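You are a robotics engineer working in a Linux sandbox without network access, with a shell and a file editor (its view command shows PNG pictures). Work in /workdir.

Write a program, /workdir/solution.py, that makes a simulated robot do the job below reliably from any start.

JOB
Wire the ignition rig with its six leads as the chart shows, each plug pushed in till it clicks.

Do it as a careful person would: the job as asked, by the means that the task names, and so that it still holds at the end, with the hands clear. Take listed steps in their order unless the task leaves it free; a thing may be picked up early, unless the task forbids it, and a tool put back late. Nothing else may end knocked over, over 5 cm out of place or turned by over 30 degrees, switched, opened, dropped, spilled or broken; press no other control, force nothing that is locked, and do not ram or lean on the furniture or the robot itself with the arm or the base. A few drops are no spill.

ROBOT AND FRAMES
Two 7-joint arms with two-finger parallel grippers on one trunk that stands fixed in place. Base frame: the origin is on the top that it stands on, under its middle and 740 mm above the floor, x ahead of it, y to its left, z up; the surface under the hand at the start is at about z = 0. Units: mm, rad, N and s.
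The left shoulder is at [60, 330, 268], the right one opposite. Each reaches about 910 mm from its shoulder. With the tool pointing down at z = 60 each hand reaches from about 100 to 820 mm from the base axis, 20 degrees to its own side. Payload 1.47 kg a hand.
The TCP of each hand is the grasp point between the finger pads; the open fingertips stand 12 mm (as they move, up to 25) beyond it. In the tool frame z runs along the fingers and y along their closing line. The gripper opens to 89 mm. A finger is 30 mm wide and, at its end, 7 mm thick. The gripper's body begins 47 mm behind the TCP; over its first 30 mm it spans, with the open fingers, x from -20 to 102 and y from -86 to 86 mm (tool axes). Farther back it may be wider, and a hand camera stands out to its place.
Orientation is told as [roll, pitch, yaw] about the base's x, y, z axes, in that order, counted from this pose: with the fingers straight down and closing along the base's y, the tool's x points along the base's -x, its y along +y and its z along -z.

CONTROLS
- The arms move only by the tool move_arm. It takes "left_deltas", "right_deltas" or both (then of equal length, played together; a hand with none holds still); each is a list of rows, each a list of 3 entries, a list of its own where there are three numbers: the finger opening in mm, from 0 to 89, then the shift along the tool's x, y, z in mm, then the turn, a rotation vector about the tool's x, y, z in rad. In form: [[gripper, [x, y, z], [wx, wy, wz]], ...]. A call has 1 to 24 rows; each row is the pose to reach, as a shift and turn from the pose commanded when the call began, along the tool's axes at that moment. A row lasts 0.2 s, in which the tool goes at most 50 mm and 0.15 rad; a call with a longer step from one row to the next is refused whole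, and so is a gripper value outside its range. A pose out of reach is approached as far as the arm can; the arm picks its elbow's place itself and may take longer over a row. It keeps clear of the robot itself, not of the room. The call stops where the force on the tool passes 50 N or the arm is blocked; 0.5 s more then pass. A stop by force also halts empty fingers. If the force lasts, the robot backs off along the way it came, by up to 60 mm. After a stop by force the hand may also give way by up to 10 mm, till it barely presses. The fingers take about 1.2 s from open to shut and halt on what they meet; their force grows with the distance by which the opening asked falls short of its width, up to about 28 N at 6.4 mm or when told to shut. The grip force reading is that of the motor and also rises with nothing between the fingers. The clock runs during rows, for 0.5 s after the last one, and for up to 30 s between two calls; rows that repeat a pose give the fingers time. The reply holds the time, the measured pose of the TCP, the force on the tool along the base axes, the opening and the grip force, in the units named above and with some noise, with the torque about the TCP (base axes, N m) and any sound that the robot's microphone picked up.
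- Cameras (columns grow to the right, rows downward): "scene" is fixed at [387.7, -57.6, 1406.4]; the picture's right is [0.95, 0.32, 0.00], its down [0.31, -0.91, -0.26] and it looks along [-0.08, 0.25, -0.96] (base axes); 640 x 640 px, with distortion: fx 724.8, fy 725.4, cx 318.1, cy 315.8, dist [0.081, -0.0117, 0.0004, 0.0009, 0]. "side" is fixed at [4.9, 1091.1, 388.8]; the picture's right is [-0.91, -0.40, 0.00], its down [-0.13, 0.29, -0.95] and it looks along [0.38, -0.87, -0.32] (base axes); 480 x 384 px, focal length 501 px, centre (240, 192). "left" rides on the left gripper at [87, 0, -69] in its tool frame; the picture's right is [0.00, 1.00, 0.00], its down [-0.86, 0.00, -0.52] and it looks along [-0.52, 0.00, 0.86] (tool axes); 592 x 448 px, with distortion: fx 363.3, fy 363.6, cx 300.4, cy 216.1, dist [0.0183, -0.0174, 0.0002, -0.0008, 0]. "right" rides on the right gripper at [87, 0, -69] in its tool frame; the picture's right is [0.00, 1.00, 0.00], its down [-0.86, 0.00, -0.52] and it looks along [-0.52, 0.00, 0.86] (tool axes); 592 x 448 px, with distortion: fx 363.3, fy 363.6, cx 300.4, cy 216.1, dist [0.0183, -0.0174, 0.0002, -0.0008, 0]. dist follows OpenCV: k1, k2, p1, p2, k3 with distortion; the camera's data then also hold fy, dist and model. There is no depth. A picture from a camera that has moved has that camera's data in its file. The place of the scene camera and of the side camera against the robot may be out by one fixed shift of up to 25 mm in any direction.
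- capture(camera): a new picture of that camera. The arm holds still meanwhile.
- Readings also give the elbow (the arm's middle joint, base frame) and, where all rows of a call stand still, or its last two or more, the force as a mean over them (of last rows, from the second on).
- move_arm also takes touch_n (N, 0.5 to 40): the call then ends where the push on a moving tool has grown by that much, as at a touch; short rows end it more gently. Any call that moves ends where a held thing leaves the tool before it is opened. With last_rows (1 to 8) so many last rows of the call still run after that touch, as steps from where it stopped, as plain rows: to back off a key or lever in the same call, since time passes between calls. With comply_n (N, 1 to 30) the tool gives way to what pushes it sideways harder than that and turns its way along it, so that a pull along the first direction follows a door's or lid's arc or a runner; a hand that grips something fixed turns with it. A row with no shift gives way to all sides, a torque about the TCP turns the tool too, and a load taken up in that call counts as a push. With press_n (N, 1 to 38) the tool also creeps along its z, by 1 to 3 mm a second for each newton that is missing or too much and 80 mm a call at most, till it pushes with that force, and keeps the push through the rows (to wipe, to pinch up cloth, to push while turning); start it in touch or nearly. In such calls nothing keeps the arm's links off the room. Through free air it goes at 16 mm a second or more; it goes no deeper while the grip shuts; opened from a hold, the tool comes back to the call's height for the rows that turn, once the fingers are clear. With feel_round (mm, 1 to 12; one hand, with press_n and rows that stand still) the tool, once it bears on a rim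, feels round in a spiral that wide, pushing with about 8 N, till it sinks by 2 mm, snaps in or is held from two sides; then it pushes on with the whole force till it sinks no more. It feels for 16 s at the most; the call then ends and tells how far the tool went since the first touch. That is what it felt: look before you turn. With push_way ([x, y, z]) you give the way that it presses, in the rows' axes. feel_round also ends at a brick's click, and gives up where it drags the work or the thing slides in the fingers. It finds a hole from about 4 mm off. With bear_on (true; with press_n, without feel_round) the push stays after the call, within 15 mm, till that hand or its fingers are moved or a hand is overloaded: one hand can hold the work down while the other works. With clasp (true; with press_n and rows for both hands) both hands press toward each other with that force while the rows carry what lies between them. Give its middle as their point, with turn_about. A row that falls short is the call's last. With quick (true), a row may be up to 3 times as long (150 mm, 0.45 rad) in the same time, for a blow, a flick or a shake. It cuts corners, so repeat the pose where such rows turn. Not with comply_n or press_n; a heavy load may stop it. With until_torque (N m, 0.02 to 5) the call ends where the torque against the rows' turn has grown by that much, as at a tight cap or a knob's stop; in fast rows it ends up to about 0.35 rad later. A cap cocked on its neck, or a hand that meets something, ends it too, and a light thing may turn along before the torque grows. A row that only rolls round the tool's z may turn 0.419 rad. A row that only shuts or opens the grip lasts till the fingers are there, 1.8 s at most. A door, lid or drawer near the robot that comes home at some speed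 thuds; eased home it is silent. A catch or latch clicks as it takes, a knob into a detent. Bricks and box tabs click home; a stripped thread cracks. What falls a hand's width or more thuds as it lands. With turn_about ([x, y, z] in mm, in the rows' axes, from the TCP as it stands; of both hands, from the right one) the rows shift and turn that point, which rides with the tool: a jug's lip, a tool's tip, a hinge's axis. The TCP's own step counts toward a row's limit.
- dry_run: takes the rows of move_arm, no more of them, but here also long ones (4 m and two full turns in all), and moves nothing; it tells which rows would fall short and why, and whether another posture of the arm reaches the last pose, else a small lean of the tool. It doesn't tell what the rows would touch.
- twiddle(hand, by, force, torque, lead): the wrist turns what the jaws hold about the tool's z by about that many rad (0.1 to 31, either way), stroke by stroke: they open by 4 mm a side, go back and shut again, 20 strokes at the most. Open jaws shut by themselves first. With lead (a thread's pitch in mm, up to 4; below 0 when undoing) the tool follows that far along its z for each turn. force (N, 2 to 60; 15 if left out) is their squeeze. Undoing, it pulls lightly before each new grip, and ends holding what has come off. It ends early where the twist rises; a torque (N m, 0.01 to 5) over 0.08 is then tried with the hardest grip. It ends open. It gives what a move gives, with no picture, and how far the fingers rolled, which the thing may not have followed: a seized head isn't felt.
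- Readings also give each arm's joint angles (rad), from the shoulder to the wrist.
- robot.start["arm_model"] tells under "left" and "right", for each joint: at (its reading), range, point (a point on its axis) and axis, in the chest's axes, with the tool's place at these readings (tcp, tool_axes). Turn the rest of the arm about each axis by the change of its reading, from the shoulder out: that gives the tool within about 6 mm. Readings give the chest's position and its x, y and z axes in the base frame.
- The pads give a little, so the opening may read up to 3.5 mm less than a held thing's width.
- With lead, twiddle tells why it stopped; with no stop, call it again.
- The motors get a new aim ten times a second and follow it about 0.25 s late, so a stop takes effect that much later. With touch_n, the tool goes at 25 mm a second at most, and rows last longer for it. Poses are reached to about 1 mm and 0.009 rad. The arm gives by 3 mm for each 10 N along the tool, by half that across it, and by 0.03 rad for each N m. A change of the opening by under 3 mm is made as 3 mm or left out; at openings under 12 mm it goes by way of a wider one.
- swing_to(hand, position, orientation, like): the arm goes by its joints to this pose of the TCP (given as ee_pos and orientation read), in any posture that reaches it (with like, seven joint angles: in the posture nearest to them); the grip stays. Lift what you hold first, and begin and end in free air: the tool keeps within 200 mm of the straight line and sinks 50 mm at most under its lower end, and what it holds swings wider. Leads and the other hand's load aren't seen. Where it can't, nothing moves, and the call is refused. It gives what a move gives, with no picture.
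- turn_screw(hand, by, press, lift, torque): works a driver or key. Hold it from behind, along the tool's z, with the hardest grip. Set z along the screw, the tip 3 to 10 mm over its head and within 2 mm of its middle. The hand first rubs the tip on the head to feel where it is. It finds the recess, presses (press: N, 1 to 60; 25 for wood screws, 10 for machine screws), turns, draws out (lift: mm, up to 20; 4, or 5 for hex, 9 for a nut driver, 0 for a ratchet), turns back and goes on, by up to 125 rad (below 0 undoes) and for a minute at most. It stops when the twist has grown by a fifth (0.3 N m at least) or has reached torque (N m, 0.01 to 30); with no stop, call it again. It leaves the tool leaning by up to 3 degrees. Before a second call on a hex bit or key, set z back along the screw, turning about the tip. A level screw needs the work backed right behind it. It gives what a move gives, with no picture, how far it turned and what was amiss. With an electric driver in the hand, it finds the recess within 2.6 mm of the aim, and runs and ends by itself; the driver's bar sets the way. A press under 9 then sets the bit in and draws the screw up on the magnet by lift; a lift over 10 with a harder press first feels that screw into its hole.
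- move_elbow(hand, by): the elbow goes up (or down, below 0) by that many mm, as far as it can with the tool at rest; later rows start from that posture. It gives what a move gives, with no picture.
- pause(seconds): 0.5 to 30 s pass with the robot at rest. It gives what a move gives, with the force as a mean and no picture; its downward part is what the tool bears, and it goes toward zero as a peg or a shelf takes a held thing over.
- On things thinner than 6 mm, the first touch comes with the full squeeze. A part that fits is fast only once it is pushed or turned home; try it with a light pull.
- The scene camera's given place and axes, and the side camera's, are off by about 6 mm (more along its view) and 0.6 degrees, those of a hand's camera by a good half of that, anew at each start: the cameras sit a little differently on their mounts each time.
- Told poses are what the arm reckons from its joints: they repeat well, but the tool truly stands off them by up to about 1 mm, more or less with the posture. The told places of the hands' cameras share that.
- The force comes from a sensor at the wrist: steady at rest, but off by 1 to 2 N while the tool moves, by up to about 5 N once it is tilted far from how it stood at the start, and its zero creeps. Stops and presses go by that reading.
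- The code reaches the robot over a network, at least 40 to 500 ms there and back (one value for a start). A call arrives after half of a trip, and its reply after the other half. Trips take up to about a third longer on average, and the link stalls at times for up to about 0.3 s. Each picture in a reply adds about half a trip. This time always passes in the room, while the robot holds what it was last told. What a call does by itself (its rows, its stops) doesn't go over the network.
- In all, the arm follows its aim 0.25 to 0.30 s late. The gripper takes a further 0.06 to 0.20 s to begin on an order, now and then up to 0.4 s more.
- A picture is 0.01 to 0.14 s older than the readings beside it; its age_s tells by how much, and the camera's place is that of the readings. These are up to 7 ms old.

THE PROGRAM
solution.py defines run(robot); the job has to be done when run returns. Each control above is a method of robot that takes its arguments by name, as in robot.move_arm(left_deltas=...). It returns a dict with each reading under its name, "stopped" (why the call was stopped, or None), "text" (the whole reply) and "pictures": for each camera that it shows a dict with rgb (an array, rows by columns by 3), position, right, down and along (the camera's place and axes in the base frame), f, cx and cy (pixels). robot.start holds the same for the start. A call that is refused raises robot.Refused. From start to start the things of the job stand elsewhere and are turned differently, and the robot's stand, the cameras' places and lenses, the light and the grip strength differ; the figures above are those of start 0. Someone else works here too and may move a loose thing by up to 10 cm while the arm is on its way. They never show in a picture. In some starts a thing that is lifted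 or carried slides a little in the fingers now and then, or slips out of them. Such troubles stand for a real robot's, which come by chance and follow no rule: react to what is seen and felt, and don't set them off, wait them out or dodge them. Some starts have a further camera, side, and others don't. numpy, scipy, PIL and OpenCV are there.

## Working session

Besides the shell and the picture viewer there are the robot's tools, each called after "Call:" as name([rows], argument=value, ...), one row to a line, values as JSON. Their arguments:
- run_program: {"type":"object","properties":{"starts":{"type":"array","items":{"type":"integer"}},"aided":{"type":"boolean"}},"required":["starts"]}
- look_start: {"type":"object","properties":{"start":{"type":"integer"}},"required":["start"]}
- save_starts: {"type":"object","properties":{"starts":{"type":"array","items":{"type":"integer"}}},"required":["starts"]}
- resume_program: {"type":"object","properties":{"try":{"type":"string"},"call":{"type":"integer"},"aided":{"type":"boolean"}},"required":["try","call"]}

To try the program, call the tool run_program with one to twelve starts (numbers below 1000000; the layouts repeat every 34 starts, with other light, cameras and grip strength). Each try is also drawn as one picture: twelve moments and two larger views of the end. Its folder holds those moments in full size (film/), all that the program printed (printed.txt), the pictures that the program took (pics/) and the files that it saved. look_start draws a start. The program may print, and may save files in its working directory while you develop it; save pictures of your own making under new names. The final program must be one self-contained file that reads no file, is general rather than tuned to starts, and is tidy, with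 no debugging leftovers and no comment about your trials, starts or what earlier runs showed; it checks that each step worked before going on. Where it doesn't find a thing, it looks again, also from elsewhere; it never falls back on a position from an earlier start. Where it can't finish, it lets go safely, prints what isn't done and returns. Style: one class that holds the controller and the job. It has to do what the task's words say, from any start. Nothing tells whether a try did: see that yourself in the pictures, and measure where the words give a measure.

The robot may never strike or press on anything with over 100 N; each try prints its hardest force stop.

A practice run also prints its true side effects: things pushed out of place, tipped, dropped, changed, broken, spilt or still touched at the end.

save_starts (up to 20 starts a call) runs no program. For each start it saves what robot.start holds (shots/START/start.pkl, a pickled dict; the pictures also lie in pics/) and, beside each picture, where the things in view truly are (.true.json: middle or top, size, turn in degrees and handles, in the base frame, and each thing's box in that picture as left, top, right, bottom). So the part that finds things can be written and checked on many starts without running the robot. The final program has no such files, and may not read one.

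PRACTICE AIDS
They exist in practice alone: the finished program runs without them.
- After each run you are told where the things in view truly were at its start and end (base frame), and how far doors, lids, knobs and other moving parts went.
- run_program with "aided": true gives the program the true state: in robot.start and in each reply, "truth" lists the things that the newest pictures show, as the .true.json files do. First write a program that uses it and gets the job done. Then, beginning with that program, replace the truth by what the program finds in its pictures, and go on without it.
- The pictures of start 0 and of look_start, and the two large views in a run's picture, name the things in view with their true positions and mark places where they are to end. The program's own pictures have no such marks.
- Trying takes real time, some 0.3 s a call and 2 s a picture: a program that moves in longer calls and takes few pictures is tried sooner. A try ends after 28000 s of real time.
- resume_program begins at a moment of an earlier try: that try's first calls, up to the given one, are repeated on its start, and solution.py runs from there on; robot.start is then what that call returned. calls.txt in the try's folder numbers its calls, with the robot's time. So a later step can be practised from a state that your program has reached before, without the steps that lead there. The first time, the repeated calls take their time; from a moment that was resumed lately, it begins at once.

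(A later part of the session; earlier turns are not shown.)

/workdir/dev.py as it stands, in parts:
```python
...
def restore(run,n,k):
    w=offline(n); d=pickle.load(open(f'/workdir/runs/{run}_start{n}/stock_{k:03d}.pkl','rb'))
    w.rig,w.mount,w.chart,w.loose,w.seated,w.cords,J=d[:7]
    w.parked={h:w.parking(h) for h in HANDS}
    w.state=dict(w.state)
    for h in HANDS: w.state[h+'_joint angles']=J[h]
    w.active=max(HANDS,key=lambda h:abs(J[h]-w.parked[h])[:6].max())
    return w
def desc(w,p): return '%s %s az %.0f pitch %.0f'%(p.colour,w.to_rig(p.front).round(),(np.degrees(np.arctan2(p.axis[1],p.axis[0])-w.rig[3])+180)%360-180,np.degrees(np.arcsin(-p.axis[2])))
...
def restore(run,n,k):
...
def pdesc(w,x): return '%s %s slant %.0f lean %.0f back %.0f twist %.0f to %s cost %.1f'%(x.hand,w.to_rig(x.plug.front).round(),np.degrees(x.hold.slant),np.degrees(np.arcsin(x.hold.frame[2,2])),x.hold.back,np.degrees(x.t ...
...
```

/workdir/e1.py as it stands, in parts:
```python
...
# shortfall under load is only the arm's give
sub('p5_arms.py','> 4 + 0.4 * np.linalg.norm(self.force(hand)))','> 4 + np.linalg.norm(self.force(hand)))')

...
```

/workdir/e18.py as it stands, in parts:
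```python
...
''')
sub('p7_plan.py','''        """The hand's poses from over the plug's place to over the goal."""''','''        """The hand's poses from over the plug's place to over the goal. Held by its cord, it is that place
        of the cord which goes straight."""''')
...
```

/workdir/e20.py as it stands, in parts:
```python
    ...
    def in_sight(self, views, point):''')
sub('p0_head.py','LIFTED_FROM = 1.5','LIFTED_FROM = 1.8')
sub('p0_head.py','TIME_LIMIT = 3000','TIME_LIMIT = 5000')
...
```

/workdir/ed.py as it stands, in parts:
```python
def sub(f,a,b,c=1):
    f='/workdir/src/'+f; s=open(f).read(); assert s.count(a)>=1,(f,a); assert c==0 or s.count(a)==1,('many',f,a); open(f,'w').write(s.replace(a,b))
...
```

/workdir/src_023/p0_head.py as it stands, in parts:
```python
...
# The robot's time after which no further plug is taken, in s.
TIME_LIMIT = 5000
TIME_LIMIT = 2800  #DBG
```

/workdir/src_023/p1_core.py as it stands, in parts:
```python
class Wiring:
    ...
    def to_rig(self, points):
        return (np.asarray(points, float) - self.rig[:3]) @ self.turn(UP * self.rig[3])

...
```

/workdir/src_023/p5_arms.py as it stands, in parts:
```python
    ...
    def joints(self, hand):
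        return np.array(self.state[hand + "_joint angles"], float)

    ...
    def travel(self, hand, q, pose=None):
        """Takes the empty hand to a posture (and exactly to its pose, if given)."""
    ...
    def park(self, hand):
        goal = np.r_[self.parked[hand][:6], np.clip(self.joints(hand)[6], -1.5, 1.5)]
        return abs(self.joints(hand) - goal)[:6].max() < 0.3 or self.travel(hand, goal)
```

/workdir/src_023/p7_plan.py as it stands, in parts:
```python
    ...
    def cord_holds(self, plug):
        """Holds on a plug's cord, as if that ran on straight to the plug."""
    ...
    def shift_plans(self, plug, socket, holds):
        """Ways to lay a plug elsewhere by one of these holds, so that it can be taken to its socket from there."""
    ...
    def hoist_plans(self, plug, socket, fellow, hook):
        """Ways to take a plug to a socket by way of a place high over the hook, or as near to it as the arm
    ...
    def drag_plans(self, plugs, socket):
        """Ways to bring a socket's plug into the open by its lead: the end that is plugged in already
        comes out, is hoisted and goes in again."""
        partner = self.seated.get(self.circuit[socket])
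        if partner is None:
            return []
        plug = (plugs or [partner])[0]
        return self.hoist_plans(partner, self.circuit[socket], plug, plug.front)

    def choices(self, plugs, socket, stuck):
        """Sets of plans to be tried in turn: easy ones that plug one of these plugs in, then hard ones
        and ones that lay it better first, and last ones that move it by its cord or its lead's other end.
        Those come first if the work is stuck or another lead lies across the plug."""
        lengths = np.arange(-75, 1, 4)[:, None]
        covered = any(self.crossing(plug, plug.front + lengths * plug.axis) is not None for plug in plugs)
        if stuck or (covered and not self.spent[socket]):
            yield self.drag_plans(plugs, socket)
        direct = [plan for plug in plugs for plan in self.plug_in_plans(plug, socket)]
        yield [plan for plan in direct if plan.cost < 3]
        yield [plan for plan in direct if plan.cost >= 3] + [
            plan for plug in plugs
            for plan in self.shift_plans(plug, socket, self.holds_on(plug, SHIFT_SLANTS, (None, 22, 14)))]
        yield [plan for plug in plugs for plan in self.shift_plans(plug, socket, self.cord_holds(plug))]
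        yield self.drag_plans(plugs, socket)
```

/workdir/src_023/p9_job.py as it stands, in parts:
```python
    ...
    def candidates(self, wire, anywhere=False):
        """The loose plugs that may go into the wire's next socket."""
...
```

View /workdir/v/shot.png

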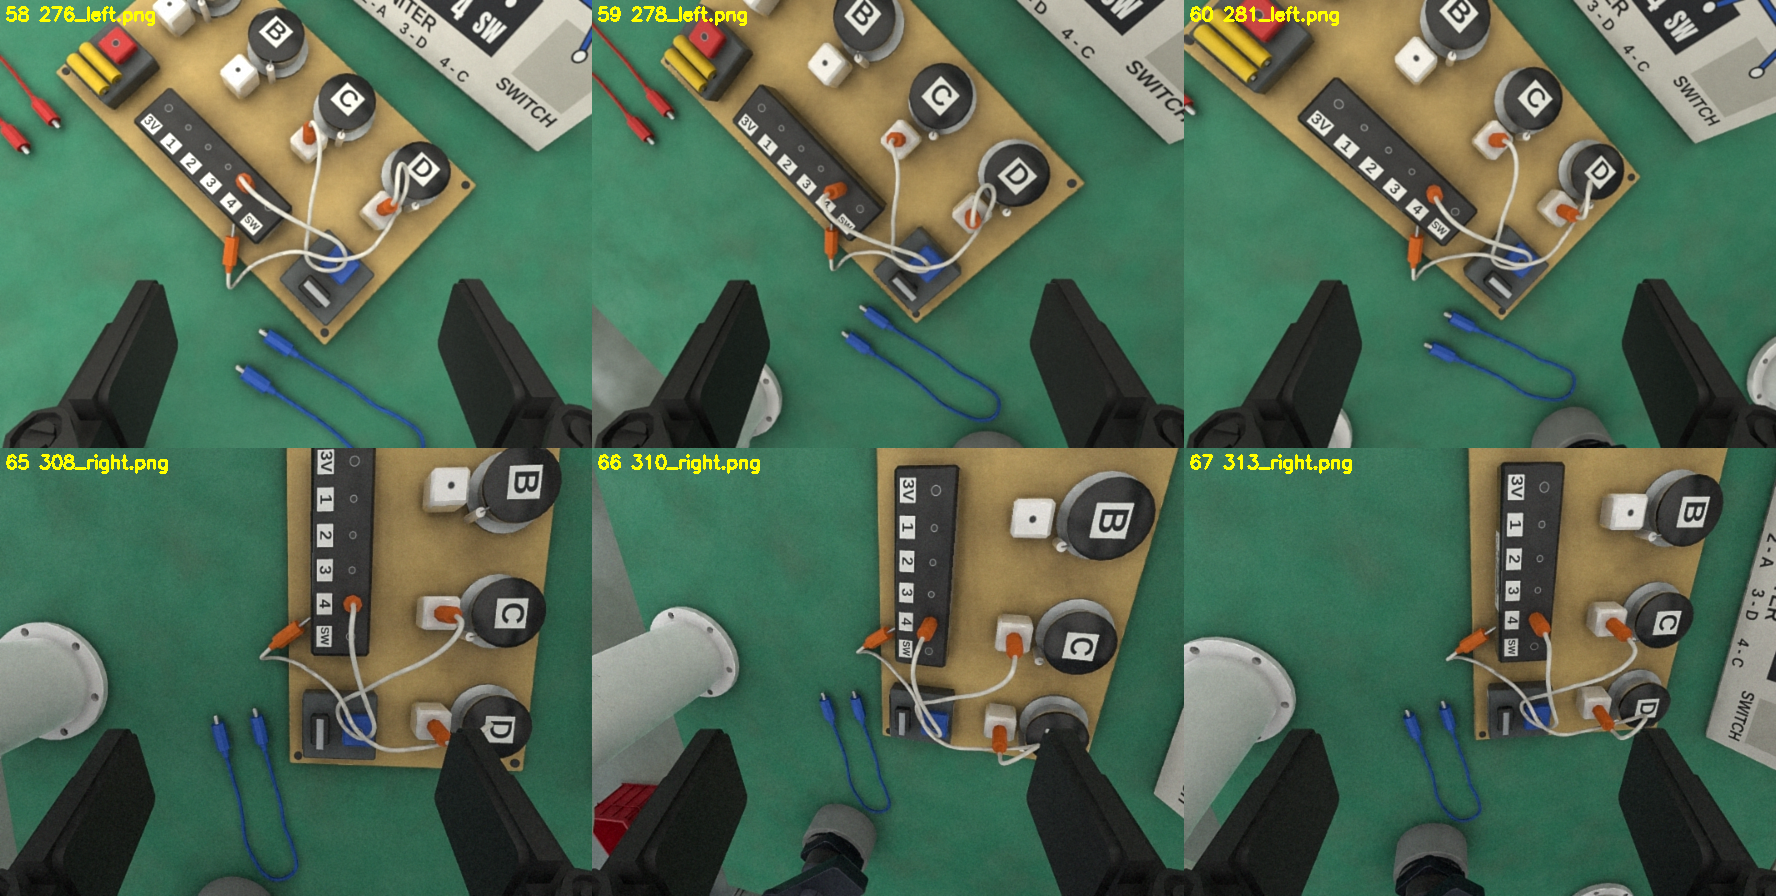

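```bash
cd /workdir; cat > e_a.py <<'E'
from ed import *
sub('p5_arms.py','''        goal = np.r_[self.parked[hand][:6], np.clip(self.joints(hand)[6], -1.5, 1.5)]
        return abs(self.joints(hand) - goal)[:6].max() < 0.3 or self.travel(hand, goal)
''','''        """Folds an arm away, with its hand rolled as it is if that leaves room."""
        goal, roll = self.parked[hand], np.clip(self.joints(hand)[6], -1.5, 1.5)
        return (abs(self.joints(hand) - goal)[:6].max() < 0.3
                or self.travel(hand, np.r_[goal[:6], roll]) or self.travel(hand, goal))
''')
sub('p7_plan.py','''        return self.hoist_plans(partner, self.circuit[socket], plug, plug.front)
''','''        plans = self.hoist_plans(partner, self.circuit[socket], plug, plug.front)
        for plan in plans:
            plan.cost += 6 + len(self.spent[socket])
        return plans
''')
sub('p7_plan.py','''        yield [plan for plug in plugs for plan in self.shift_plans(plug, socket, self.cord_holds(plug))]
        yield self.drag_plans(plugs, socket)
''','''        yield self.drag_plans(plugs, socket) + [
            plan for plug in plugs for plan in self.shift_plans(plug, socket, self.cord_holds(plug))]
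''')
sub('p7_plan.py','''        and ones that lay it better first, and last ones that move it by its cord or its lead's other end.
        Those come first if the work is stuck or another lead lies across the plug."""''','''        and ones that lay it better first, and last ones that move it by its cord or its lead's other end.
        That end comes first if the work is stuck or another lead lies across the plug."""''')
sub('p0_head.py','TIME_LIMIT = 5000','TIME_LIMIT = 3600')
E
python e_a.py; cat > t_hoist4.py <<'E'
from dev import *
for run,n,k,sock in [('023',107,60,'3'),('023',107,67,'3'),('023',107,43,'4')]:
    w=restore(run,n,k); w.note=lambda *a:None
    wire=('orange',)+tuple(sorted((sock,w.circuit[sock]),reverse=True))
    plugs=w.candidates(wire); t=time.process_time()
    print('==',n,k,sock,[desc(w,p) for p in plugs])
    for i,c in enumerate(w.choices(plugs,sock,False)):
        if c:
            for p in sorted(c,key=lambda p:p.cost)[:2]: print('   ',i,pdesc(w,p),*(['HOIST',w.to_rig(p.goal.detour[0]).round(),w.to_rig(p.goal.spot).round()] if p.goal.detour else []))
            break
    print('    cpu %.1f'%(time.process_time()-t))
E
python t_hoist4.py; python build.py; python lint.py
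```

```text
== 107 60 3 ['orange [-104.  -63.   23.] az 36 pitch -15']
    2 left [  19. -150.   41.] slant 35 lean 0 back 22 twist -70 to D cost 7.4 HOIST [-104.  -63.  420.] [-165.   59.    7.]
    2 left [  19. -150.   41.] slant 35 lean 0 back 22 twist 0 to D cost 7.5 HOIST [-104.  -63.  420.] [-165.   59.    7.]
    cpu 6.3
== 107 67 3 ['orange [-104.  -63.   21.] az 37 pitch -14']
    2 left [  19. -150.   41.] slant 35 lean 0 back 22 twist -70 to D cost 8.9 HOIST [-104.  -63.  421.] [-165.   59.    7.]
    2 left [  19. -150.   41.] slant 35 lean 0 back 22 twist -50 to D cost 9.0 HOIST [-104.  -63.  421.] [-165.   59.    7.]
    cpu 7.2
== 107 43 4 []
    2 left [ 19. -50.  41.] slant 35 lean 0 back 22 twist 0 to C cost 7.0 HOIST [ 19. -50. 420.] [-204.  123.    7.]
    2 left [ 19. -50.  41.] slant 35 lean 0 back 22 twist -20 to C cost 7.0 HOIST [ 19. -50. 420.] [-204.  123.    7.]
    cpu 1.9
2055 lines
unknown attrs []
unused methods [] unused attrs set()
unused globals []
undefined x top
undefined s top
undefined y top
undefined z top
undefined r top
long lines []
```

Call:
run_program(starts=[134,102,125,97,78,72,75,83,87,89,90,98])

```text
start 134: the program ran to its end; ended at 1421 s after 771 calls; force stops 0; side effects: none; picture: runs/025_start134/film.png
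truly, at the start (base frame, mm): spark lead middle [341.0, 686.0, 3.0]; orange plug middle [306.0, 575.0, 7.0], turned -180.0 degrees; orange plug middle [347.0, 587.0, 7.0], turned -105.0 degrees; spark lead middle [401.0, 661.0, 4.0]; orange plug middle [398.0, 560.0, 7.0], turned -157.0 degrees; orange plug middle [440.0, 552.0, 7.0], turned 16.0 degrees; spark lead middle [304.0, -166.0, 2.0]; orange plug middle [336.0, -62.0, 7.0], turned -143.0 degrees; orange plug middle [373.0, -82.0, 7.0], turned -116.0 degrees; spark lead middle [534.0, -77.0, 2.0]; orange plug middle [480.0, 18.0, 7.0], turned -96.0 degrees; orange plug middle [519.0, 31.0, 7.0], turned -69.0 degrees; red lead middle [189.0, 608.0, 2.0]; red plug middle [207.0, 503.0, 7.0], turned -115.0 degrees; red plug middle [246.0, 518.0, 7.0], turned -73.0 degrees; blue lead middle [200.0, -103.0, 2.0]
truly, at the end (base frame, mm): spark lead middle [276.0, 345.0, 64.0]; orange plug middle [273.0, 264.0, 52.0], turned -43.0 degrees; orange plug middle [349.0, 400.0, 52.0], turned -63.0 degrees; spark lead middle [273.0, 259.0, 68.0]; orange plug middle [273.0, 292.0, 52.0], turned 110.0 degrees; orange plug middle [349.0, 300.0, 52.0], turned -8.0 degrees; spark lead middle [294.0, 210.0, 100.0]; orange plug middle [273.0, 208.0, 52.0], turned -130.0 degrees; orange plug middle [349.0, 200.0, 52.0], turned -146.0 degrees; spark lead middle [290.0, 156.0, 127.0]; orange plug middle [349.0, 100.0, 52.0], turned 9.0 degrees; orange plug middle [273.0, 236.0, 52.0], turned 128.0 degrees; red lead middle [240.0, 351.0, 57.0]; red plug middle [273.0, 320.0, 54.0], turned -45.0 degrees; red plug middle [282.0, 408.0, 54.0], turned -20.0 degrees; blue lead middle [274.0, 169.0, 70.0]

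start 102: the program ran to its end; ended at 2390 s after 1315 calls; force stops 0; side effects: none; picture: runs/025_start102/film.png
truly, at the start (base frame, mm): spark lead middle [307.0, 634.0, 3.0]; orange plug middle [310.0, 516.0, 7.0], turned -62.0 degrees; orange plug middle [347.0, 545.0, 7.0], turned -13.0 degrees; spark lead middle [452.0, 676.0, 2.0]; orange plug middle [405.0, 577.0, 7.0], turned -126.0 degrees; orange plug middle [446.0, 567.0, 7.0], turned -105.0 degrees; spark lead middle [351.0, -170.0, 2.0]; orange plug middle [313.0, -68.0, 7.0], turned -106.0 degrees; orange plug middle [355.0, -61.0, 7.0], turned -78.0 degrees; spark lead middle [499.0, -118.0, 2.0]; orange plug middle [524.0, -11.0, 7.0], turned -139.0 degrees; orange plug middle [562.0, -29.0, 7.0], turned -112.0 degrees; red lead middle [270.0, 638.0, 4.0]; red plug middle [198.0, 575.0, 7.0], turned -34.0 degrees; red plug middle [238.0, 522.0, 7.0], turned -16.0 degrees; blue lead middle [209.0, -119.0, 2.0]
truly, at the end (base frame, mm): spark lead middle [271.0, 332.0, 65.0]; orange plug middle [349.0, 400.0, 52.0], turned -60.0 degrees; orange plug middle [273.0, 264.0, 52.0], turned 45.0 degrees; spark lead middle [296.0, 330.0, 57.0]; orange plug middle [273.0, 292.0, 52.0], turned -115.0 degrees; orange plug middle [349.0, 300.0, 52.0], turned -104.0 degrees; spark lead middle [292.0, 216.0, 65.0]; orange plug middle [349.0, 200.0, 52.0], turned -140.0 degrees; orange plug middle [273.0, 208.0, 52.0], turned 65.0 degrees; spark lead middle [287.0, 153.0, 61.0]; orange plug middle [349.0, 100.0, 52.0], turned -106.0 degrees; orange plug middle [273.0, 236.0, 53.0], turned 137.0 degrees; red lead middle [293.0, 380.0, 68.0]; red plug middle [282.0, 408.0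, 54.0], turned 89.0 degrees; red plug middle [273.0, 320.0, 54.0], turned -95.0 degrees; blue lead middle [299.0, 102.0, 91.0]

start 125: the program ran to its end; ended at 2164 s after 1181 calls; force stops 0; side effects: none; picture: runs/025_start125/film.png
truly, at the start (base frame, mm): spark lead middle [183.0, 140.0, 2.0]; orange plug middle [226.0, 40.0, 7.0], turned -77.0 degrees; orange plug middle [261.0, 64.0, 7.0], turned -56.0 degrees; spark lead middle [246.0, 228.0, 2.0]; orange plug middle [302.0, 135.0, 7.0], turned -69.0 degrees; orange plug middle [333.0, 163.0, 7.0], turned -48.0 degrees; spark lead middle [704.0, -418.0, 2.0]; orange plug middle [609.0, -364.0, 7.0], turned -65.0 degrees; orange plug middle [636.0, -332.0, 7.0], turned -38.0 degrees; spark lead middle [825.0, -300.0, 2.0]; orange plug middle [727.0, -251.0, 7.0], turned -62.0 degrees; orange plug middle [752.0, -218.0, 7.0], turned -35.0 degrees; red lead middle [87.0, 57.0, 2.0]; red plug middle [161.0, -20.0, 7.0], turned -81.0 degrees; red plug middle [185.0, 15.0, 7.0], turned -39.0 degrees; blue lead middle [579.0, -542.0, 2.0]
truly, at the end (base frame, mm): spark lead middle [387.0, -171.0, 58.0]; orange plug middle [388.0, -107.0, 52.0], turned -55.0 degrees; orange plug middle [340.0, -166.0, 52.0], turned -77.0 degrees; spark lead middle [378.0, -122.0, 74.0]; orange plug middle [360.0, -186.0, 52.0], turned 4.0 degrees; orange plug middle [318.0, -36.0, 52.0], turned -175.0 degrees; spark lead middle [429.0, -160.0, 55.0]; orange plug middle [459.0, -178.0, 52.0], turned 110.0 degrees; orange plug middle [400.0, -225.0, 52.0], turned -39.0 degrees; spark lead middle [459.0, -256.0, 67.0]; orange plug middle [530.0, -248.0, 52.0], turned 76.0 degrees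; orange plug middle [380.0, -206.0, 52.0], turned 137.0 degrees; red lead middle [274.0, -148.0, 51.0]; red plug middle [320.0, -146.0, 54.0], turned 87.0 degrees; red plug middle [264.0, -77.0, 54.0], turned 104.0 degrees; blue lead middle [415.0, -305.0, 78.0]

start 97: the program ran to its end; ended at 1863 s after 820 calls; force stops 0; side effects: none; picture: runs/025_start97/film.png
truly, at the start (base frame, mm): spark lead middle [717.0, 427.0, 2.0]; orange plug middle [621.0, 375.0, 7.0], turned -162.0 degrees; orange plug middle [648.0, 342.0, 7.0], turned -141.0 degrees; spark lead middle [794.0, 358.0, 2.0]; orange plug middle [706.0, 293.0, 7.0], turned -154.0 degrees; orange plug middle [737.0, 264.0, 7.0], turned -134.0 degrees; spark lead middle [107.0, -130.0, 2.0]; orange plug middle [187.0, -56.0, 7.0], turned -173.0 degrees; orange plug middle [209.0, -91.0, 7.0], turned -146.0 degrees; spark lead middle [230.0, -208.0, 2.0]; orange plug middle [315.0, -139.0, 7.0], turned -177.0 degrees; orange plug middle [335.0, -177.0, 7.0], turned -150.0 degrees; red lead middle [550.0, 474.0, 2.0]; red plug middle [449.0, 439.0, 7.0], turned 165.0 degrees; red plug middle [470.0, 403.0, 7.0], turned -154.0 degrees; blue lead middle [92.0, -47.0, 2.0]
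truly, at the end (base frame, mm): spark lead middle [390.0, 207.0, 66.0]; orange plug middle [459.0, 177.0, 52.0], turned -138.0 degrees; orange plug middle [400.0, 225.0, 52.0], turned 128.0 degrees; spark lead middle [436.0, 281.0, 84.0]; orange plug middle [380.0, 206.0, 52.0], turned -158.0 degrees; orange plug middle [529.0, 248.0, 52.0], turned -73.0 degrees; spark lead middle [366.0, 99.0, 57.0]; orange plug middle [388.0, 107.0, 52.0], turned 43.0 degrees; orange plug middle [340.0, 166.0, 52.0], turned -168.0 degrees; spark lead middle [328.0, 115.0, 60.0]; orange plug middle [360.0, 186.0, 52.0], turned -67.0 degrees; orange plug middle [318.0, 36.0, 52.0], turned 88.0 degrees; red lead middle [486.0, 224.0, 92.0]; red plug middle [488.0, 301.0, 54.0], turned -120.0 degrees; red plug middle [420.0, 245.0, 54.0], turned 121.0 degrees; blue lead middle [252.0, 136.0, 61.0]

start 78: the program ran to its end; ended at 1753 s after 867 calls; force stops 0; side effects: none; picture: runs/025_start78/film.png
truly, at the start (base frame, mm): spark lead middle [724.0, 388.0, 2.0]; orange plug middle [626.0, 350.0, 7.0], turned 167.0 degrees; orange plug middle [641.0, 311.0, 7.0], turned -149.0 degrees; spark lead middle [801.0, 360.0, 5.0]; orange plug middle [721.0, 289.0, 7.0], turned 112.0 degrees; orange plug middle [744.0, 273.0, 7.0], turned -117.0 degrees; spark lead middle [98.0, -53.0, 2.0]; orange plug middle [169.0, 30.0, 7.0], turned -166.0 degrees; orange plug middle [195.0, -3.0, 7.0], turned -139.0 degrees; spark lead middle [214.0, -212.0, 2.0]; orange plug middle [296.0, -140.0, 7.0], turned -175.0 degrees; orange plug middle [317.0, -176.0, 7.0], turned -147.0 degrees; red lead middle [633.0, 445.0, 2.0]; red plug middle [542.0, 389.0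, 7.0], turned 177.0 degrees; red plug middle [571.0, 358.0, 7.0], turned -141.0 degrees; blue lead middle [36.0, 93.0, 2.0]
truly, at the end (base frame, mm): spark lead middle [482.0, 226.0, 74.0]; orange plug middle [400.0, 226.0, 52.0], turned 51.0 degrees; orange plug middle [459.0, 177.0, 52.0], turned -144.0 degrees; spark lead middle [431.0, 274.0, 84.0]; orange plug middle [380.0, 206.0, 52.0], turned -16.0 degrees; orange plug middle [530.0, 248.0, 52.0], turned 14.0 degrees; spark lead middle [329.0, 97.0, 71.0]; orange plug middle [340.0, 166.0, 52.0], turned 14.0 degrees; orange plug middle [389.0, 107.0, 52.0], turned 172.0 degrees; spark lead middle [293.0, 128.0, 88.0]; orange plug middle [318.0, 36.0, 52.0], turned 123.0 degrees; orange plug middle [360.0, 186.0, 52.0], turned 95.0 degrees; red lead middle [485.0, 225.0, 106.0]; red plug middle [419.0, 245.0, 54.0], turned -90.0 degrees; red plug middle [487.0, 301.0, 54.0], turned -117.0 degrees; blue lead middle [245.0, 144.0, 67.0]

start 72: the program ran to its end; ended at 1439 s after 781 calls; force stops 0; side effects: none; picture: runs/025_start72/film.png
truly, at the start (base frame, mm): spark lead middle [683.0, 409.0, 2.0]; orange plug middle [599.0, 338.0, 7.0], turned -151.0 degrees; orange plug middle [632.0, 312.0, 7.0], turned -130.0 degrees; spark lead middle [761.0, 336.0, 2.0]; orange plug middle [668.0, 280.0, 7.0], turned -160.0 degrees; orange plug middle [696.0, 248.0, 7.0], turned -139.0 degrees; spark lead middle [190.0, -137.0, 2.0]; orange plug middle [224.0, -33.0, 7.0], turned -144.0 degrees; orange plug middle [261.0, -53.0, 7.0], turned -116.0 degrees; spark lead middle [253.0, -192.0, 2.0]; orange plug middle [296.0, -92.0, 7.0], turned -149.0 degrees; orange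 plug middle [331.0, -116.0, 7.0], turned -122.0 degrees; red lead middle [547.0, 532.0, 2.0]; red plug middle [467.0, 461.0, 7.0], turned -173.0 degrees; red plug middle [500.0, 436.0, 7.0], turned -131.0 degrees; blue lead middle [131.0, 53.0, 2.0]
truly, at the end (base frame, mm): spark lead middle [393.0, 170.0, 73.0]; orange plug middle [400.0, 225.0, 52.0], turned -98.0 degrees; orange plug middle [459.0, 177.0, 52.0], turned -128.0 degrees; spark lead middle [467.0, 195.0, 117.0]; orange plug middle [530.0, 248.0, 52.0], turned 143.0 degrees; orange plug middle [380.0, 206.0, 52.0], turned -41.0 degrees; spark lead middle [336.0, 131.0, 81.0]; orange plug middle [360.0, 186.0, 52.0], turned -142.0 degrees; orange plug middle [318.0, 36.0, 52.0], turned 29.0 degrees; spark lead middle [365.0, 114.0, 49.0]; orange plug middle [388.0, 107.0, 52.0], turned 45.0 degrees; orange plug middle [340.0, 166.0, 52.0], turned -104.0 degrees; red lead middle [451.0, 312.0, 58.0]; red plug middle [420.0, 246.0, 54.0], turned 51.0 degrees; red plug middle [488.0, 301.0, 54.0], turned -58.0 degrees; blue lead middle [127.0, 56.0, 3.0]
                                                                                                                                                                                                                                                                                                                                                                                                                                                                                                                                                                                                                                                                                                                                                                                                                                                                                                                                                                                                                                                                                                                                                                                                                                                                                                       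                                                                                                                                                                                                                                                                                                                                                                                                                                                                                                                                                                                                                                                                                                                                                                                                                                                                                                                                                                                                                                                                                                                                                                                                                                                 
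Not done: the blue lead from switch to SW.

start 75: the program ran to its end; ended at 1577 s after 734 calls; force stops 0; side effects: none; picture: runs/025_start75/film.png
truly, at the start (base frame, mm): spark lead middle [711.0, 417.0, 2.0]; orange plug middle [620.0, 357.0, 7.0], turned -157.0 degrees; orange plug middle [650.0, 327.0, 7.0], turned -136.0 degrees; spark lead middle [807.0, 295.0, 2.0]; orange plug middle [732.0, 216.0, 7.0], turned -144.0 degrees; orange plug middle [767.0, 194.0, 7.0], turned -123.0 degrees; spark lead middle [112.0, -114.0, 2.0]; orange plug middle [157.0, -14.0, 7.0], turned -150.0 degrees; orange plug middle [191.0, -39.0, 7.0], turned -123.0 degrees; spark lead middle [226.0, -241.0, 2.0]; orange plug middle [266.0, -139.0, 7.0], turned -148.0 degrees; orange plug middle [302.0, -162.0, 7.0], turned -120.0 degrees; red lead middle [551.0, 475.0, 2.0]; red plug middle [450.0, 442.0, 7.0], turned 164.0 degrees; red plug middle [471.0, 405.0, 7.0], turned -154.0 degrees; blue lead middle [22.0, 87.0, 2.0]
truly, at the end (base frame, mm): spark lead middle [482.0, 225.0, 75.0]; orange plug middle [400.0, 225.0, 52.0], turned 53.0 degrees; orange plug middle [459.0, 177.0, 52.0], turned -145.0 degrees; spark lead middle [467.0, 192.0, 70.0]; orange plug middle [530.0, 248.0, 52.0], turned 102.0 degrees; orange plug middle [380.0, 206.0, 52.0], turned 11.0 degrees; spark lead middle [391.0, 191.0, 102.0]; orange plug middle [341.0, 166.0, 52.0], turned 58.0 degrees; orange plug middle [388.0, 107.0, 52.0], turned 37.0 degrees; spark lead middle [321.0, 107.0, 63.0]; orange plug middle [317.0, 36.0, 52.0], turned -4.0 degrees; orange plug middle [360.0, 186.0, 52.0], turned 86.0 degrees; red lead middle [451.0, 317.0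, 61.0]; red plug middle [419.0, 246.0, 54.0], turned 61.0 degrees; red plug middle [488.0, 301.0, 54.0], turned -60.0 degrees; blue lead middle [238.0, 143.0, 78.0]

start 83: the program ran to its end; ended at 1469 s after 827 calls; force stops 0; side effects: none; picture: runs/025_start83/film.png
truly, at the start (base frame, mm): spark lead middle [95.0, 111.0, 2.0]; orange plug middle [186.0, 51.0, 7.0], turned -44.0 degrees; orange plug middle [202.0, 90.0, 7.0], turned -23.0 degrees; spark lead middle [250.0, 141.0, 2.0]; orange plug middle [352.0, 104.0, 7.0], turned -30.0 degrees; orange plug middle [359.0, 146.0, 7.0], turned -10.0 degrees; spark lead middle [729.0, -439.0, 2.0]; orange plug middle [635.0, -382.0, 7.0], turned -67.0 degrees; orange plug middle [664.0, -351.0, 7.0], turned -40.0 degrees; spark lead middle [743.0, -344.0, 2.0]; orange plug middle [664.0, -269.0, 7.0], turned -79.0 degrees; orange plug middle [698.0, -245.0, 7.0], turned -52.0 degrees; red lead middle [103.0, -53.0, 2.0]; red plug middle [135.0, -155.0, 7.0], turned -107.0 degrees; red plug middle [172.0, -135.0, 7.0], turned -65.0 degrees; blue lead middle [612.0, -461.0, 2.0]
truly, at the end (base frame, mm): spark lead middle [304.0, -130.0, 68.0]; orange plug middle [317.0, -36.0, 52.0], turned 18.0 degrees; orange plug middle [360.0, -186.0, 52.0], turned 61.0 degrees; spark lead middle [353.0, -196.0, 66.0]; orange plug middle [388.0, -107.0, 52.0], turned -27.0 degrees; orange plug middle [340.0, -166.0, 52.0], turned 29.0 degrees; spark lead middle [417.0, -196.0, 65.0]; orange plug middle [459.0, -178.0, 52.0], turned 58.0 degrees; orange plug middle [400.0, -226.0, 52.0], turned -51.0 degrees; spark lead middle [450.0, -258.0, 79.0]; orange plug middle [530.0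, -248.0, 52.0], turned 73.0 degrees; orange plug middle [380.0, -206.0, 52.0], turned 170.0 degrees; red lead middle [268.0, -143.0, 56.0]; red plug middle [320.0, -147.0, 54.0], turned 92.0 degrees; red plug middle [265.0, -78.0, 54.0], turned 108.0 degrees; blue lead middle [410.0, -293.0, 65.0]

start 87: the program ran to its end; ended at 2043 s after 1054 calls; force stops 0; side effects: none; picture: runs/025_start87/film.png
truly, at the start (base frame, mm): spark lead middle [702.0, 410.0, 2.0]; orange plug middle [607.0, 356.0, 7.0], turned -161.0 degrees; orange plug middle [635.0, 324.0, 7.0], turned -140.0 degrees; spark lead middle [773.0, 379.0, 2.0]; orange plug middle [686.0, 312.0, 7.0], turned -153.0 degrees; orange plug middle [718.0, 285.0, 7.0], turned -133.0 degrees; spark lead middle [136.0, -151.0, 2.0]; orange plug middle [186.0, -54.0, 7.0], turned -153.0 degrees; orange plug middle [219.0, -80.0, 7.0], turned -125.0 degrees; spark lead middle [324.0, -171.0, 2.0]; orange plug middle [392.0, -85.0, 7.0], turned -164.0 degrees; orange plug middle [419.0, -117.0, 7.0], turned -137.0 degrees; red lead middle [625.0, 492.0, 2.0]; red plug middle [551.0, 415.0, 7.0], turned -169.0 degrees; red plug middle [586.0, 392.0, 7.0], turned -127.0 degrees; blue lead middle [98.0, -43.0, 2.0]
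truly, at the end (base frame, mm): spark lead middle [404.0, 168.0, 57.0]; orange plug middle [459.0, 177.0, 52.0], turned -137.0 degrees; orange plug middle [400.0, 226.0, 52.0], turned 80.0 degrees; spark lead middle [429.0, 262.0, 56.0]; orange plug middle [380.0, 206.0, 52.0], turned -96.0 degrees; orange plug middle [530.0, 248.0, 52.0], turned -33.0 degrees; spark lead middle [339.0, 121.0, 85.0]; orange plug middle [360.0, 186.0, 52.0], turned 56.0 degrees; orange plug middle [317.0, 36.0, 52.0], turned 115.0 degrees; spark lead middle [335.0, 91.0, 77.0]; orange plug middle [340.0, 166.0, 52.0], turned 54.0 degrees; orange plug middle [388.0, 107.0, 52.0], turned 173.0 degrees; red lead middle [486.0, 232.0, 110.0]; red plug middle [488.0, 300.0, 54.0], turned -123.0 degrees; red plug middle [419.0, 246.0, 54.0], turned -125.0 degrees; blue lead middle [274.0, 135.0, 54.0]

start 89: the program ran to its end; ended at 1682 s after 814 calls; force stops 0; side effects: none; picture: runs/025_start89/film.png
truly, at the start (base frame, mm): spark lead middle [296.0, 669.0, 2.0]; orange plug middle [314.0, 562.0, 7.0], turned -91.0 degrees; orange plug middle [354.0, 576.0, 7.0], turned -70.0 degrees; spark lead middle [462.0, 655.0, 2.0]; orange plug middle [413.0, 557.0, 7.0], turned -128.0 degrees; orange plug middle [453.0, 546.0, 7.0], turned -107.0 degrees; spark lead middle [307.0, -146.0, 2.0]; orange plug middle [314.0, -37.0, 7.0], turned -130.0 degrees; orange plug middle [355.0, -48.0, 7.0], turned -103.0 degrees; spark lead middle [493.0, -143.0, 2.0]; orange plug middle [496.0, -34.0, 7.0], turned -128.0 degrees; orange plug middle [537.0, -43.0, 7.0], turned -101.0 degrees; red lead middle [185.0, 646.0, 2.0]; red plug middle [167.0, 541.0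, 7.0], turned -134.0 degrees; red plug middle [209.0, 542.0, 7.0], turned -92.0 degrees; blue lead middle [197.0, -124.0, 2.0]
truly, at the end (base frame, mm): spark lead middle [292.0, 310.0, 79.0]; orange plug middle [273.0, 264.0, 52.0], turned 167.0 degrees; orange plug middle [349.0, 400.0, 52.0], turned -69.0 degrees; spark lead middle [284.0, 326.0, 56.0]; orange plug middle [273.0, 292.0, 52.0], turned -112.0 degrees; orange plug middle [349.0, 300.0, 52.0], turned -106.0 degrees; spark lead middle [301.0, 207.0, 120.0]; orange plug middle [273.0, 208.0, 52.0], turned -127.0 degrees; orange plug middle [349.0, 200.0, 52.0], turned -105.0 degrees; spark lead middle [274.0, 152.0, 62.0]; orange plug middle [349.0, 100.0, 52.0], turned -144.0 degrees; orange plug middle [273.0, 236.0, 52.0], turned 132.0 degrees; red lead middle [245.0, 344.0, 61.0]; red plug middle [273.0, 321.0, 54.0], turned -35.0 degrees; red plug middle [282.0, 408.0, 54.0], turned -2.0 degrees; blue lead middle [252.0, 149.0, 56.0]

start 90: the program ran to its end; ended at 1390 s after 779 calls; force stops 0; side effects: none; picture: runs/025_start90/film.png
truly, at the start (base frame, mm): spark lead middle [126.0, 166.0, 2.0]; orange plug middle [192.0, 80.0, 7.0], turned -63.0 degrees; orange plug middle [220.0, 111.0, 7.0], turned -44.0 degrees; spark lead middle [220.0, 163.0, 2.0]; orange plug middle [317.0, 107.0, 7.0], turned -85.0 degrees; orange plug middle [323.0, 148.0, 7.0], turned -78.0 degrees; spark lead middle [732.0, -398.0, 2.0]; orange plug middle [625.0, -373.0, 7.0], turned -49.0 degrees; orange plug middle [643.0, -335.0, 7.0], turned -22.0 degrees; spark lead middle [834.0, -218.0, 2.0]; orange plug middle [725.0, -217.0, 7.0], turned -36.0 degrees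; orange plug middle [733.0, -176.0, 7.0], turned -9.0 degrees; red lead middle [114.0, 21.0, 2.0]; red plug middle [110.0, -85.0, 7.0], turned -127.0 degrees; red plug middle [151.0, -79.0, 7.0], turned -85.0 degrees; blue lead middle [547.0, -507.0, 2.0]
truly, at the end (base frame, mm): spark lead middle [324.0, -91.0, 79.0]; orange plug middle [360.0, -186.0, 52.0], turned -56.0 degrees; orange plug middle [318.0, -36.0, 52.0], turned 139.0 degrees; spark lead middle [315.0, -103.0, 81.0]; orange plug middle [388.0, -107.0, 52.0], turned -47.0 degrees; orange plug middle [340.0, -166.0, 52.0], turned 27.0 degrees; spark lead middle [397.0, -204.0, 80.0]; orange plug middle [459.0, -177.0, 52.0], turned 56.0 degrees; orange plug middle [400.0, -226.0, 52.0], turned -45.0 degrees; spark lead middle [458.0, -244.0, 61.0]; orange plug middle [530.0, -248.0, 52.0], turned 102.0 degrees; orange plug middle [379.0, -206.0, 52.0], turned -178.0 degrees; red lead middle [291.0, -150.0, 62.0]; red plug middle [320.0, -146.0, 54.0], turned 67.0 degrees; red plug middle [265.0, -78.0, 54.0], turned 123.0 degrees; blue lead middle [462.0, -321.0, 72.0]

start 98: the program ran to its end; ended at 1378 s after 683 calls; force stops 0; side effects: none; picture: runs/025_start98/film.png
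truly, at the start (base frame, mm): spark lead middle [696.0, 457.0, 2.0]; orange plug middle [616.0, 383.0, 7.0], turned -148.0 degrees; orange plug middle [650.0, 358.0, 7.0], turned -127.0 degrees; spark lead middle [772.0, 349.0, 2.0]; orange plug middle [671.0, 306.0, 7.0], turned -168.0 degrees; orange plug middle [695.0, 271.0, 7.0], turned -147.0 degrees; spark lead middle [122.0, -111.0, 2.0]; orange plug middle [214.0, -37.0, 7.0], turned -87.0 degrees; orange plug middle [219.0, -87.0, 7.0], turned -133.0 degrees; spark lead middle [201.0, -178.0, 2.0]; orange plug middle [302.0, -136.0, 7.0], turned 153.0 degrees; orange plug middle [311.0, -177.0, 7.0], turned 166.0 degrees; red lead middle [488.0, 540.0, 2.0]; red plug middle [453.0, 439.0, 7.0], turned -144.0 degrees; red plug middle [494.0, 433.0, 7.0], turned -102.0 degrees; blue lead middle [78.0, 119.0, 2.0]
truly, at the end (base frame, mm): spark lead middle [397.0, 171.0, 60.0]; orange plug middle [459.0, 178.0, 52.0], turned -126.0 degrees; orange plug middle [400.0, 226.0, 52.0], turned 86.0 degrees; spark lead middle [440.0, 281.0, 88.0]; orange plug middle [380.0, 206.0, 52.0], turned -152.0 degrees; orange plug middle [529.0, 248.0, 52.0], turned -105.0 degrees; spark lead middle [375.0, 111.0, 55.0]; orange plug middle [388.0, 107.0, 52.0], turned 36.0 degrees; orange plug middle [340.0, 166.0, 52.0], turned -121.0 degrees; spark lead middle [383.0, 95.0, 113.0]; orange plug middle [317.0, 36.0, 52.0], turned 34.0 degrees; orange plug middle [360.0, 186.0, 52.0], turned -144.0 degrees; red lead middle [485.0, 224.0, 92.0]; red plug middle [488.0, 301.0, 54.0], turned -119.0 degrees; red plug middle [419.0, 245.0, 54.0], turned 165.0 degrees; blue lead middle [276.0, 146.0, 51.0]
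```

```bash
cd /workdir; cp -r src src_025; grep -n "blue\|NO PLAN\|no route\|refused\|dry run" runs/025_start72/printed.txt | cut -c1-220 | tail -60; ls runs/025_start72/*.pkl | grep stock | tail -12
```

```text
926:1414.8 plan right blue [-177. -162.    7.] to [  61. -268.    9.] slant 90 lean -0 twist -115 back 33 height 110 cost 6.4 (hold 0.8)
927:1427.0    no route right [ 2.79 -1.13 -1.13  2.51 -1.47  1.06  0.98] [ 1.39  0.19 -0.05  2.11  0.01  0.83 -0.07]
928:1427.0 plan left blue [-177. -162.    7.] to [  61. -268.    9.] slant 90 lean -0 twist -115 back 33 height 110 cost 7.0 (hold 0.8)
929:1427.0    no route right [ 2.79 -1.13 -1.13  2.51 -1.47  1.06  0.98] [-0.16 -0.95  0.    2.15  0.    1.95  0.98]
930:1427.0    no route right [ 2.79 -1.13 -1.13  2.51 -1.47  1.06  0.98] [-0.16 -0.95  0.    2.15  0.    1.95  0.  ]
931:1427.0 plan left blue [-177. -162.    7.] to [-236.  135.    9.] slant 70 lean -0 twist 11 back 22 height 50 cost 7.4 (hold 2.1)
932:1427.0    no route right [ 2.79 -1.13 -1.13  2.51 -1.47  1.06  0.98] [-0.16 -0.95  0.    2.15  0.    1.95  0.98]
933:1427.0    no route right [ 2.79 -1.13 -1.13  2.51 -1.47  1.06  0.98] [-0.16 -0.95  0.    2.15  0.    1.95  0.  ]
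934:1427.0 plan left blue [-177. -162.    7.] to [-212.   85.    9.] slant 70 lean -0 twist -17 back 22 height 50 cost 7.5 (hold 2.1)
935:1427.0    no route right [ 2.79 -1.13 -1.13  2.51 -1.47  1.06  0.98] [-0.16 -0.95  0.    2.15  0.    1.95  0.98]
936:1427.0    no route right [ 2.79 -1.13 -1.13  2.51 -1.47  1.06  0.98] [-0.16 -0.95  0.    2.15  0.    1.95  0.  ]
937:1427.0 plan right blue [-177. -162.    7.] to [-236.  135.    9.] slant 90 lean 0 twist -14 back 130 height 50 cost 6.0 (hold 1.8)
938:1427.0    no route right [ 2.79 -1.13 -1.13  2.51 -1.47  1.06  0.98] [ 1.21 -0.1   0.12  2.47  0.02  0.77 -0.02]
939:1427.0 plan right blue [-177. -162.    7.] to [-212.   85.    9.] slant 90 lean 0 twist -17 back 106 height 50 cost 6.2 (hold 2.2)
940:1438.6    no route right [ 2.79 -1.13 -1.13  2.51 -1.47  1.06  0.98] [ 1.26 -0.02  0.07  2.38  0.    0.78 -0.08]
941:1438.6 plan left blue [-177. -162.    7.] to [-212.   85.    9.] slant 90 lean 0 twist -13 back 130 height 50 cost 7.4 (hold 1.8)
942:1438.6    no route right [ 2.79 -1.13 -1.13  2.51 -1.47  1.06  0.98] [-0.16 -0.95  0.    2.15  0.    1.95  0.98]
943:1438.6    no route right [ 2.79 -1.13 -1.13  2.51 -1.47  1.06  0.98] [-0.16 -0.95  0.    2.15  0.    1.95  0.  ]
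944:1438.6 NO PLAN ('blue', 'switch', 'SW') 1
946:1438.6    no route right [ 2.79 -1.13 -1.13  2.51 -1.47  1.06  0.98] [-0.1   0.11  1.11  2.09 -0.56  0.41  0.65]
948:1438.6    no route right [ 2.79 -1.13 -1.13  2.51 -1.47  1.06  0.98] [-0.16 -0.95  0.    2.15  0.    1.95  0.98]
949:1438.6    no route right [ 2.79 -1.13 -1.13  2.51 -1.47  1.06  0.98] [-0.16 -0.95  0.    2.15  0.    1.95  0.  ]
951:1438.6    no route right [ 2.79 -1.13 -1.13  2.51 -1.47  1.06  0.98] [-0.16 -0.95  0.    2.15  0.    1.95  0.98]
952:1438.6    no route right [ 2.79 -1.13 -1.13  2.51 -1.47  1.06  0.98] [-0.16 -0.95  0.    2.15  0.    1.95  0.  ]
954:1438.6    no route right [ 2.79 -1.13 -1.13  2.51 -1.47  1.06  0.98] [-0.16 -0.95  0.    2.15  0.    1.95  0.98]
955:1438.6    no route right [ 2.79 -1.13 -1.13  2.51 -1.47  1.06  0.98] [-0.16 -0.95  0.    2.15  0.    1.95  0.  ]
957:1438.6    no route right [ 2.79 -1.13 -1.13  2.51 -1.47  1.06  0.98] [ 0.99 -0.65  0.15  2.71 -0.27  0.47  0.56]
959:1438.6    no route right [ 2.79 -1.13 -1.13  2.51 -1.47  1.06  0.98] [ 1.19 -0.3  -0.02  2.27 -0.39  0.91  1.39]
961:1438.6    no route right [ 2.79 -1.13 -1.13  2.51 -1.47  1.06  0.98] [ 0.77 -0.72  0.56  2.63 -0.29  0.71  1.57]
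963:1438.6    no route right [ 2.79 -1.13 -1.13  2.51 -1.47  1.06  0.98] [ 0.6  -0.35  0.51  2.28 -0.14  0.87  1.21]
965:1438.6    no route right [ 2.79 -1.13 -1.13  2.51 -1.47  1.06  0.98] [ 1.51 -0.2  -0.52  2.31  0.21  0.27 -0.99]
967:1438.6    no route right [ 2.79 -1.13 -1.13  2.51 -1.47  1.06  0.98] [-0.16 -0.95  0.    2.15  0.    1.95  0.98]
968:1438.6    no route right [ 2.79 -1.13 -1.13  2.51 -1.47  1.06  0.98] [-0.16 -0.95  0.    2.15  0.    1.95  0.  ]
970:1438.6    no route right [ 2.79 -1.13 -1.13  2.51 -1.47  1.06  0.98] [-0.16 -0.95  0.    2.15  0.    1.95  0.98]
971:1438.6    no route right [ 2.79 -1.13 -1.13  2.51 -1.47  1.06  0.98] [-0.16 -0.95  0.    2.15  0.    1.95  0.  ]
973:1438.6    no route right [ 2.79 -1.13 -1.13  2.51 -1.47  1.06  0.98] [-0.16 -0.95  0.    2.15  0.    1.95  0.98]
974:1438.6    no route right [ 2.79 -1.13 -1.13  2.51 -1.47  1.06  0.98] [-0.16 -0.95  0.    2.15  0.    1.95  0.  ]
976:1438.6    no route right [ 2.79 -1.13 -1.13  2.51 -1.47  1.06  0.98] [ 1.58 -0.13 -0.54  2.06  0.09  1.05 -1.52]
978:1438.6    no route right [ 2.79 -1.13 -1.13  2.51 -1.47  1.06  0.98] [ 1.14 -0.32 -0.28  2.11  0.31  1.18 -1.92]
980:1438.6    no route right [ 2.79 -1.13 -1.13  2.51 -1.47  1.06  0.98] [ 0.97  0.26 -0.04  1.42  0.19  1.66 -2.41]
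982:1438.6    no route right [ 2.79 -1.13 -1.13  2.51 -1.47  1.06  0.98] [ 0.35 -1.16  0.56  2.78  1.06  0.91 -1.44]
984:1438.6    no route right [ 2.79 -1.13 -1.13  2.51 -1.47  1.06  0.98] [-0.16 -0.95  0.    2.15  0.    1.95  0.98]
985:1438.6    no route right [ 2.79 -1.13 -1.13  2.51 -1.47  1.06  0.98] [-0.16 -0.95  0.    2.15  0.    1.95  0.  ]
987:1438.6    no route right [ 2.79 -1.13 -1.13  2.51 -1.47  1.06  0.98] [-0.16 -0.95  0.    2.15  0.    1.95  0.98]
988:1438.6    no route right [ 2.79 -1.13 -1.13  2.51 -1.47  1.06  0.98] [-0.16 -0.95  0.    2.15  0.    1.95  0.  ]
990:1438.6    no route right [ 2.79 -1.13 -1.13  2.51 -1.47  1.06  0.98] [-0.16 -0.95  0.    2.15  0.    1.95  0.98]
991:1438.6    no route right [ 2.79 -1.13 -1.13  2.51 -1.47  1.06  0.98] [-0.16 -0.95  0.    2.15  0.    1.95  0.  ]
993:1438.6    no route right [ 2.79 -1.13 -1.13  2.51 -1.47  1.06  0.98] [-0.16 -0.95  0.    2.15  0.    1.95  0.98]
994:1438.6    no route right [ 2.79 -1.13 -1.13  2.51 -1.47  1.06  0.98] [-0.16 -0.95  0.    2.15  0.    1.95  0.  ]
996:1438.6    no route right [ 2.79 -1.13 -1.13  2.51 -1.47  1.06  0.98] [-0.16 -0.95  0.    2.15  0.    1.95  0.98]
997:1438.6    no route right [ 2.79 -1.13 -1.13  2.51 -1.47  1.06  0.98] [-0.16 -0.95  0.    2.15  0.    1.95  0.  ]
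999:1438.6    no route right [ 2.79 -1.13 -1.13  2.51 -1.47  1.06  0.98] [-0.16 -0.95  0.    2.15  0.    1.95  0.98]
1000:1438.6    no route right [ 2.79 -1.13 -1.13  2.51 -1.47  1.06  0.98] [-0.16 -0.95  0.    2.15  0.    1.95  0.  ]
1002:1438.6    no route right [ 2.79 -1.13 -1.13  2.51 -1.47  1.06  0.98] [-0.16 -0.95  0.    2.15  0.    1.95  0.98]
1003:1438.6    no route right [ 2.79 -1.13 -1.13  2.51 -1.47  1.06  0.98] [-0.16 -0.95  0.    2.15  0.    1.95  0.  ]
1005:1438.6    no route right [ 2.79 -1.13 -1.13  2.51 -1.47  1.06  0.98] [-0.16 -0.95  0.    2.15  0.    1.95  0.98]
1006:1438.6    no route right [ 2.79 -1.13 -1.13  2.51 -1.47  1.06  0.98] [-0.16 -0.95  0.    2.15  0.    1.95  0.  ]
1008:1438.6    no route right [ 2.79 -1.13 -1.13  2.51 -1.47  1.06  0.98] [-0.16 -0.95  0.    2.15  0.    1.95  0.98]
1009:1438.6    no route right [ 2.79 -1.13 -1.13  2.51 -1.47  1.06  0.98] [-0.16 -0.95  0.    2.15  0.    1.95  0.  ]
1011:Not done: the blue lead from switch to SW.
runs/025_start72/stock_042.pkl
runs/025_start72/stock_051.pkl
runs/025_start72/stock_060.pkl
runs/025_start72/stock_069.pkl
runs/025_start72/stock_072.pkl
runs/025_start72/stock_081.pkl
runs/025_start72/stock_092.pkl
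runs/025_start72/stock_101.pkl
runs/025_start72/stock_109.pkl
runs/025_start72/stock_115.pkl
runs/025_start72/stock_135.pkl
runs/025_start72/stock_147.pkl
```

Call:
save_starts(starts=[72,102,125,87,97,78,75,134,89])

```text
shots/72: start.pkl, pics/000_scene.true.json, pics/000_right.true.json, pics/000_left.true.json, pics/000_side.true.json
shots/102: start.pkl, pics/000_scene.true.json, pics/000_right.true.json, pics/000_left.true.json, pics/000_side.true.json
shots/125: start.pkl, pics/000_scene.true.json, pics/000_right.true.json, pics/000_left.true.json, pics/000_side.true.json
shots/87: start.pkl, pics/000_scene.true.json, pics/000_right.true.json, pics/000_left.true.json, pics/000_side.true.json
shots/97: start.pkl, pics/000_scene.true.json, pics/000_right.true.json, pics/000_left.true.json, pics/000_side.true.json
shots/78: start.pkl, pics/000_scene.true.json, pics/000_right.true.json, pics/000_left.true.json, pics/000_side.true.json
shots/75: start.pkl, pics/000_scene.true.json, pics/000_right.true.json, pics/000_left.true.json, pics/000_side.true.json
shots/134: start.pkl, pics/000_scene.true.json, pics/000_right.true.json, pics/000_left.true.json, pics/000_side.true.json
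shots/89: start.pkl, pics/000_scene.true.json, pics/000_right.true.json, pics/000_left.true.json, pics/000_side.true.json
```

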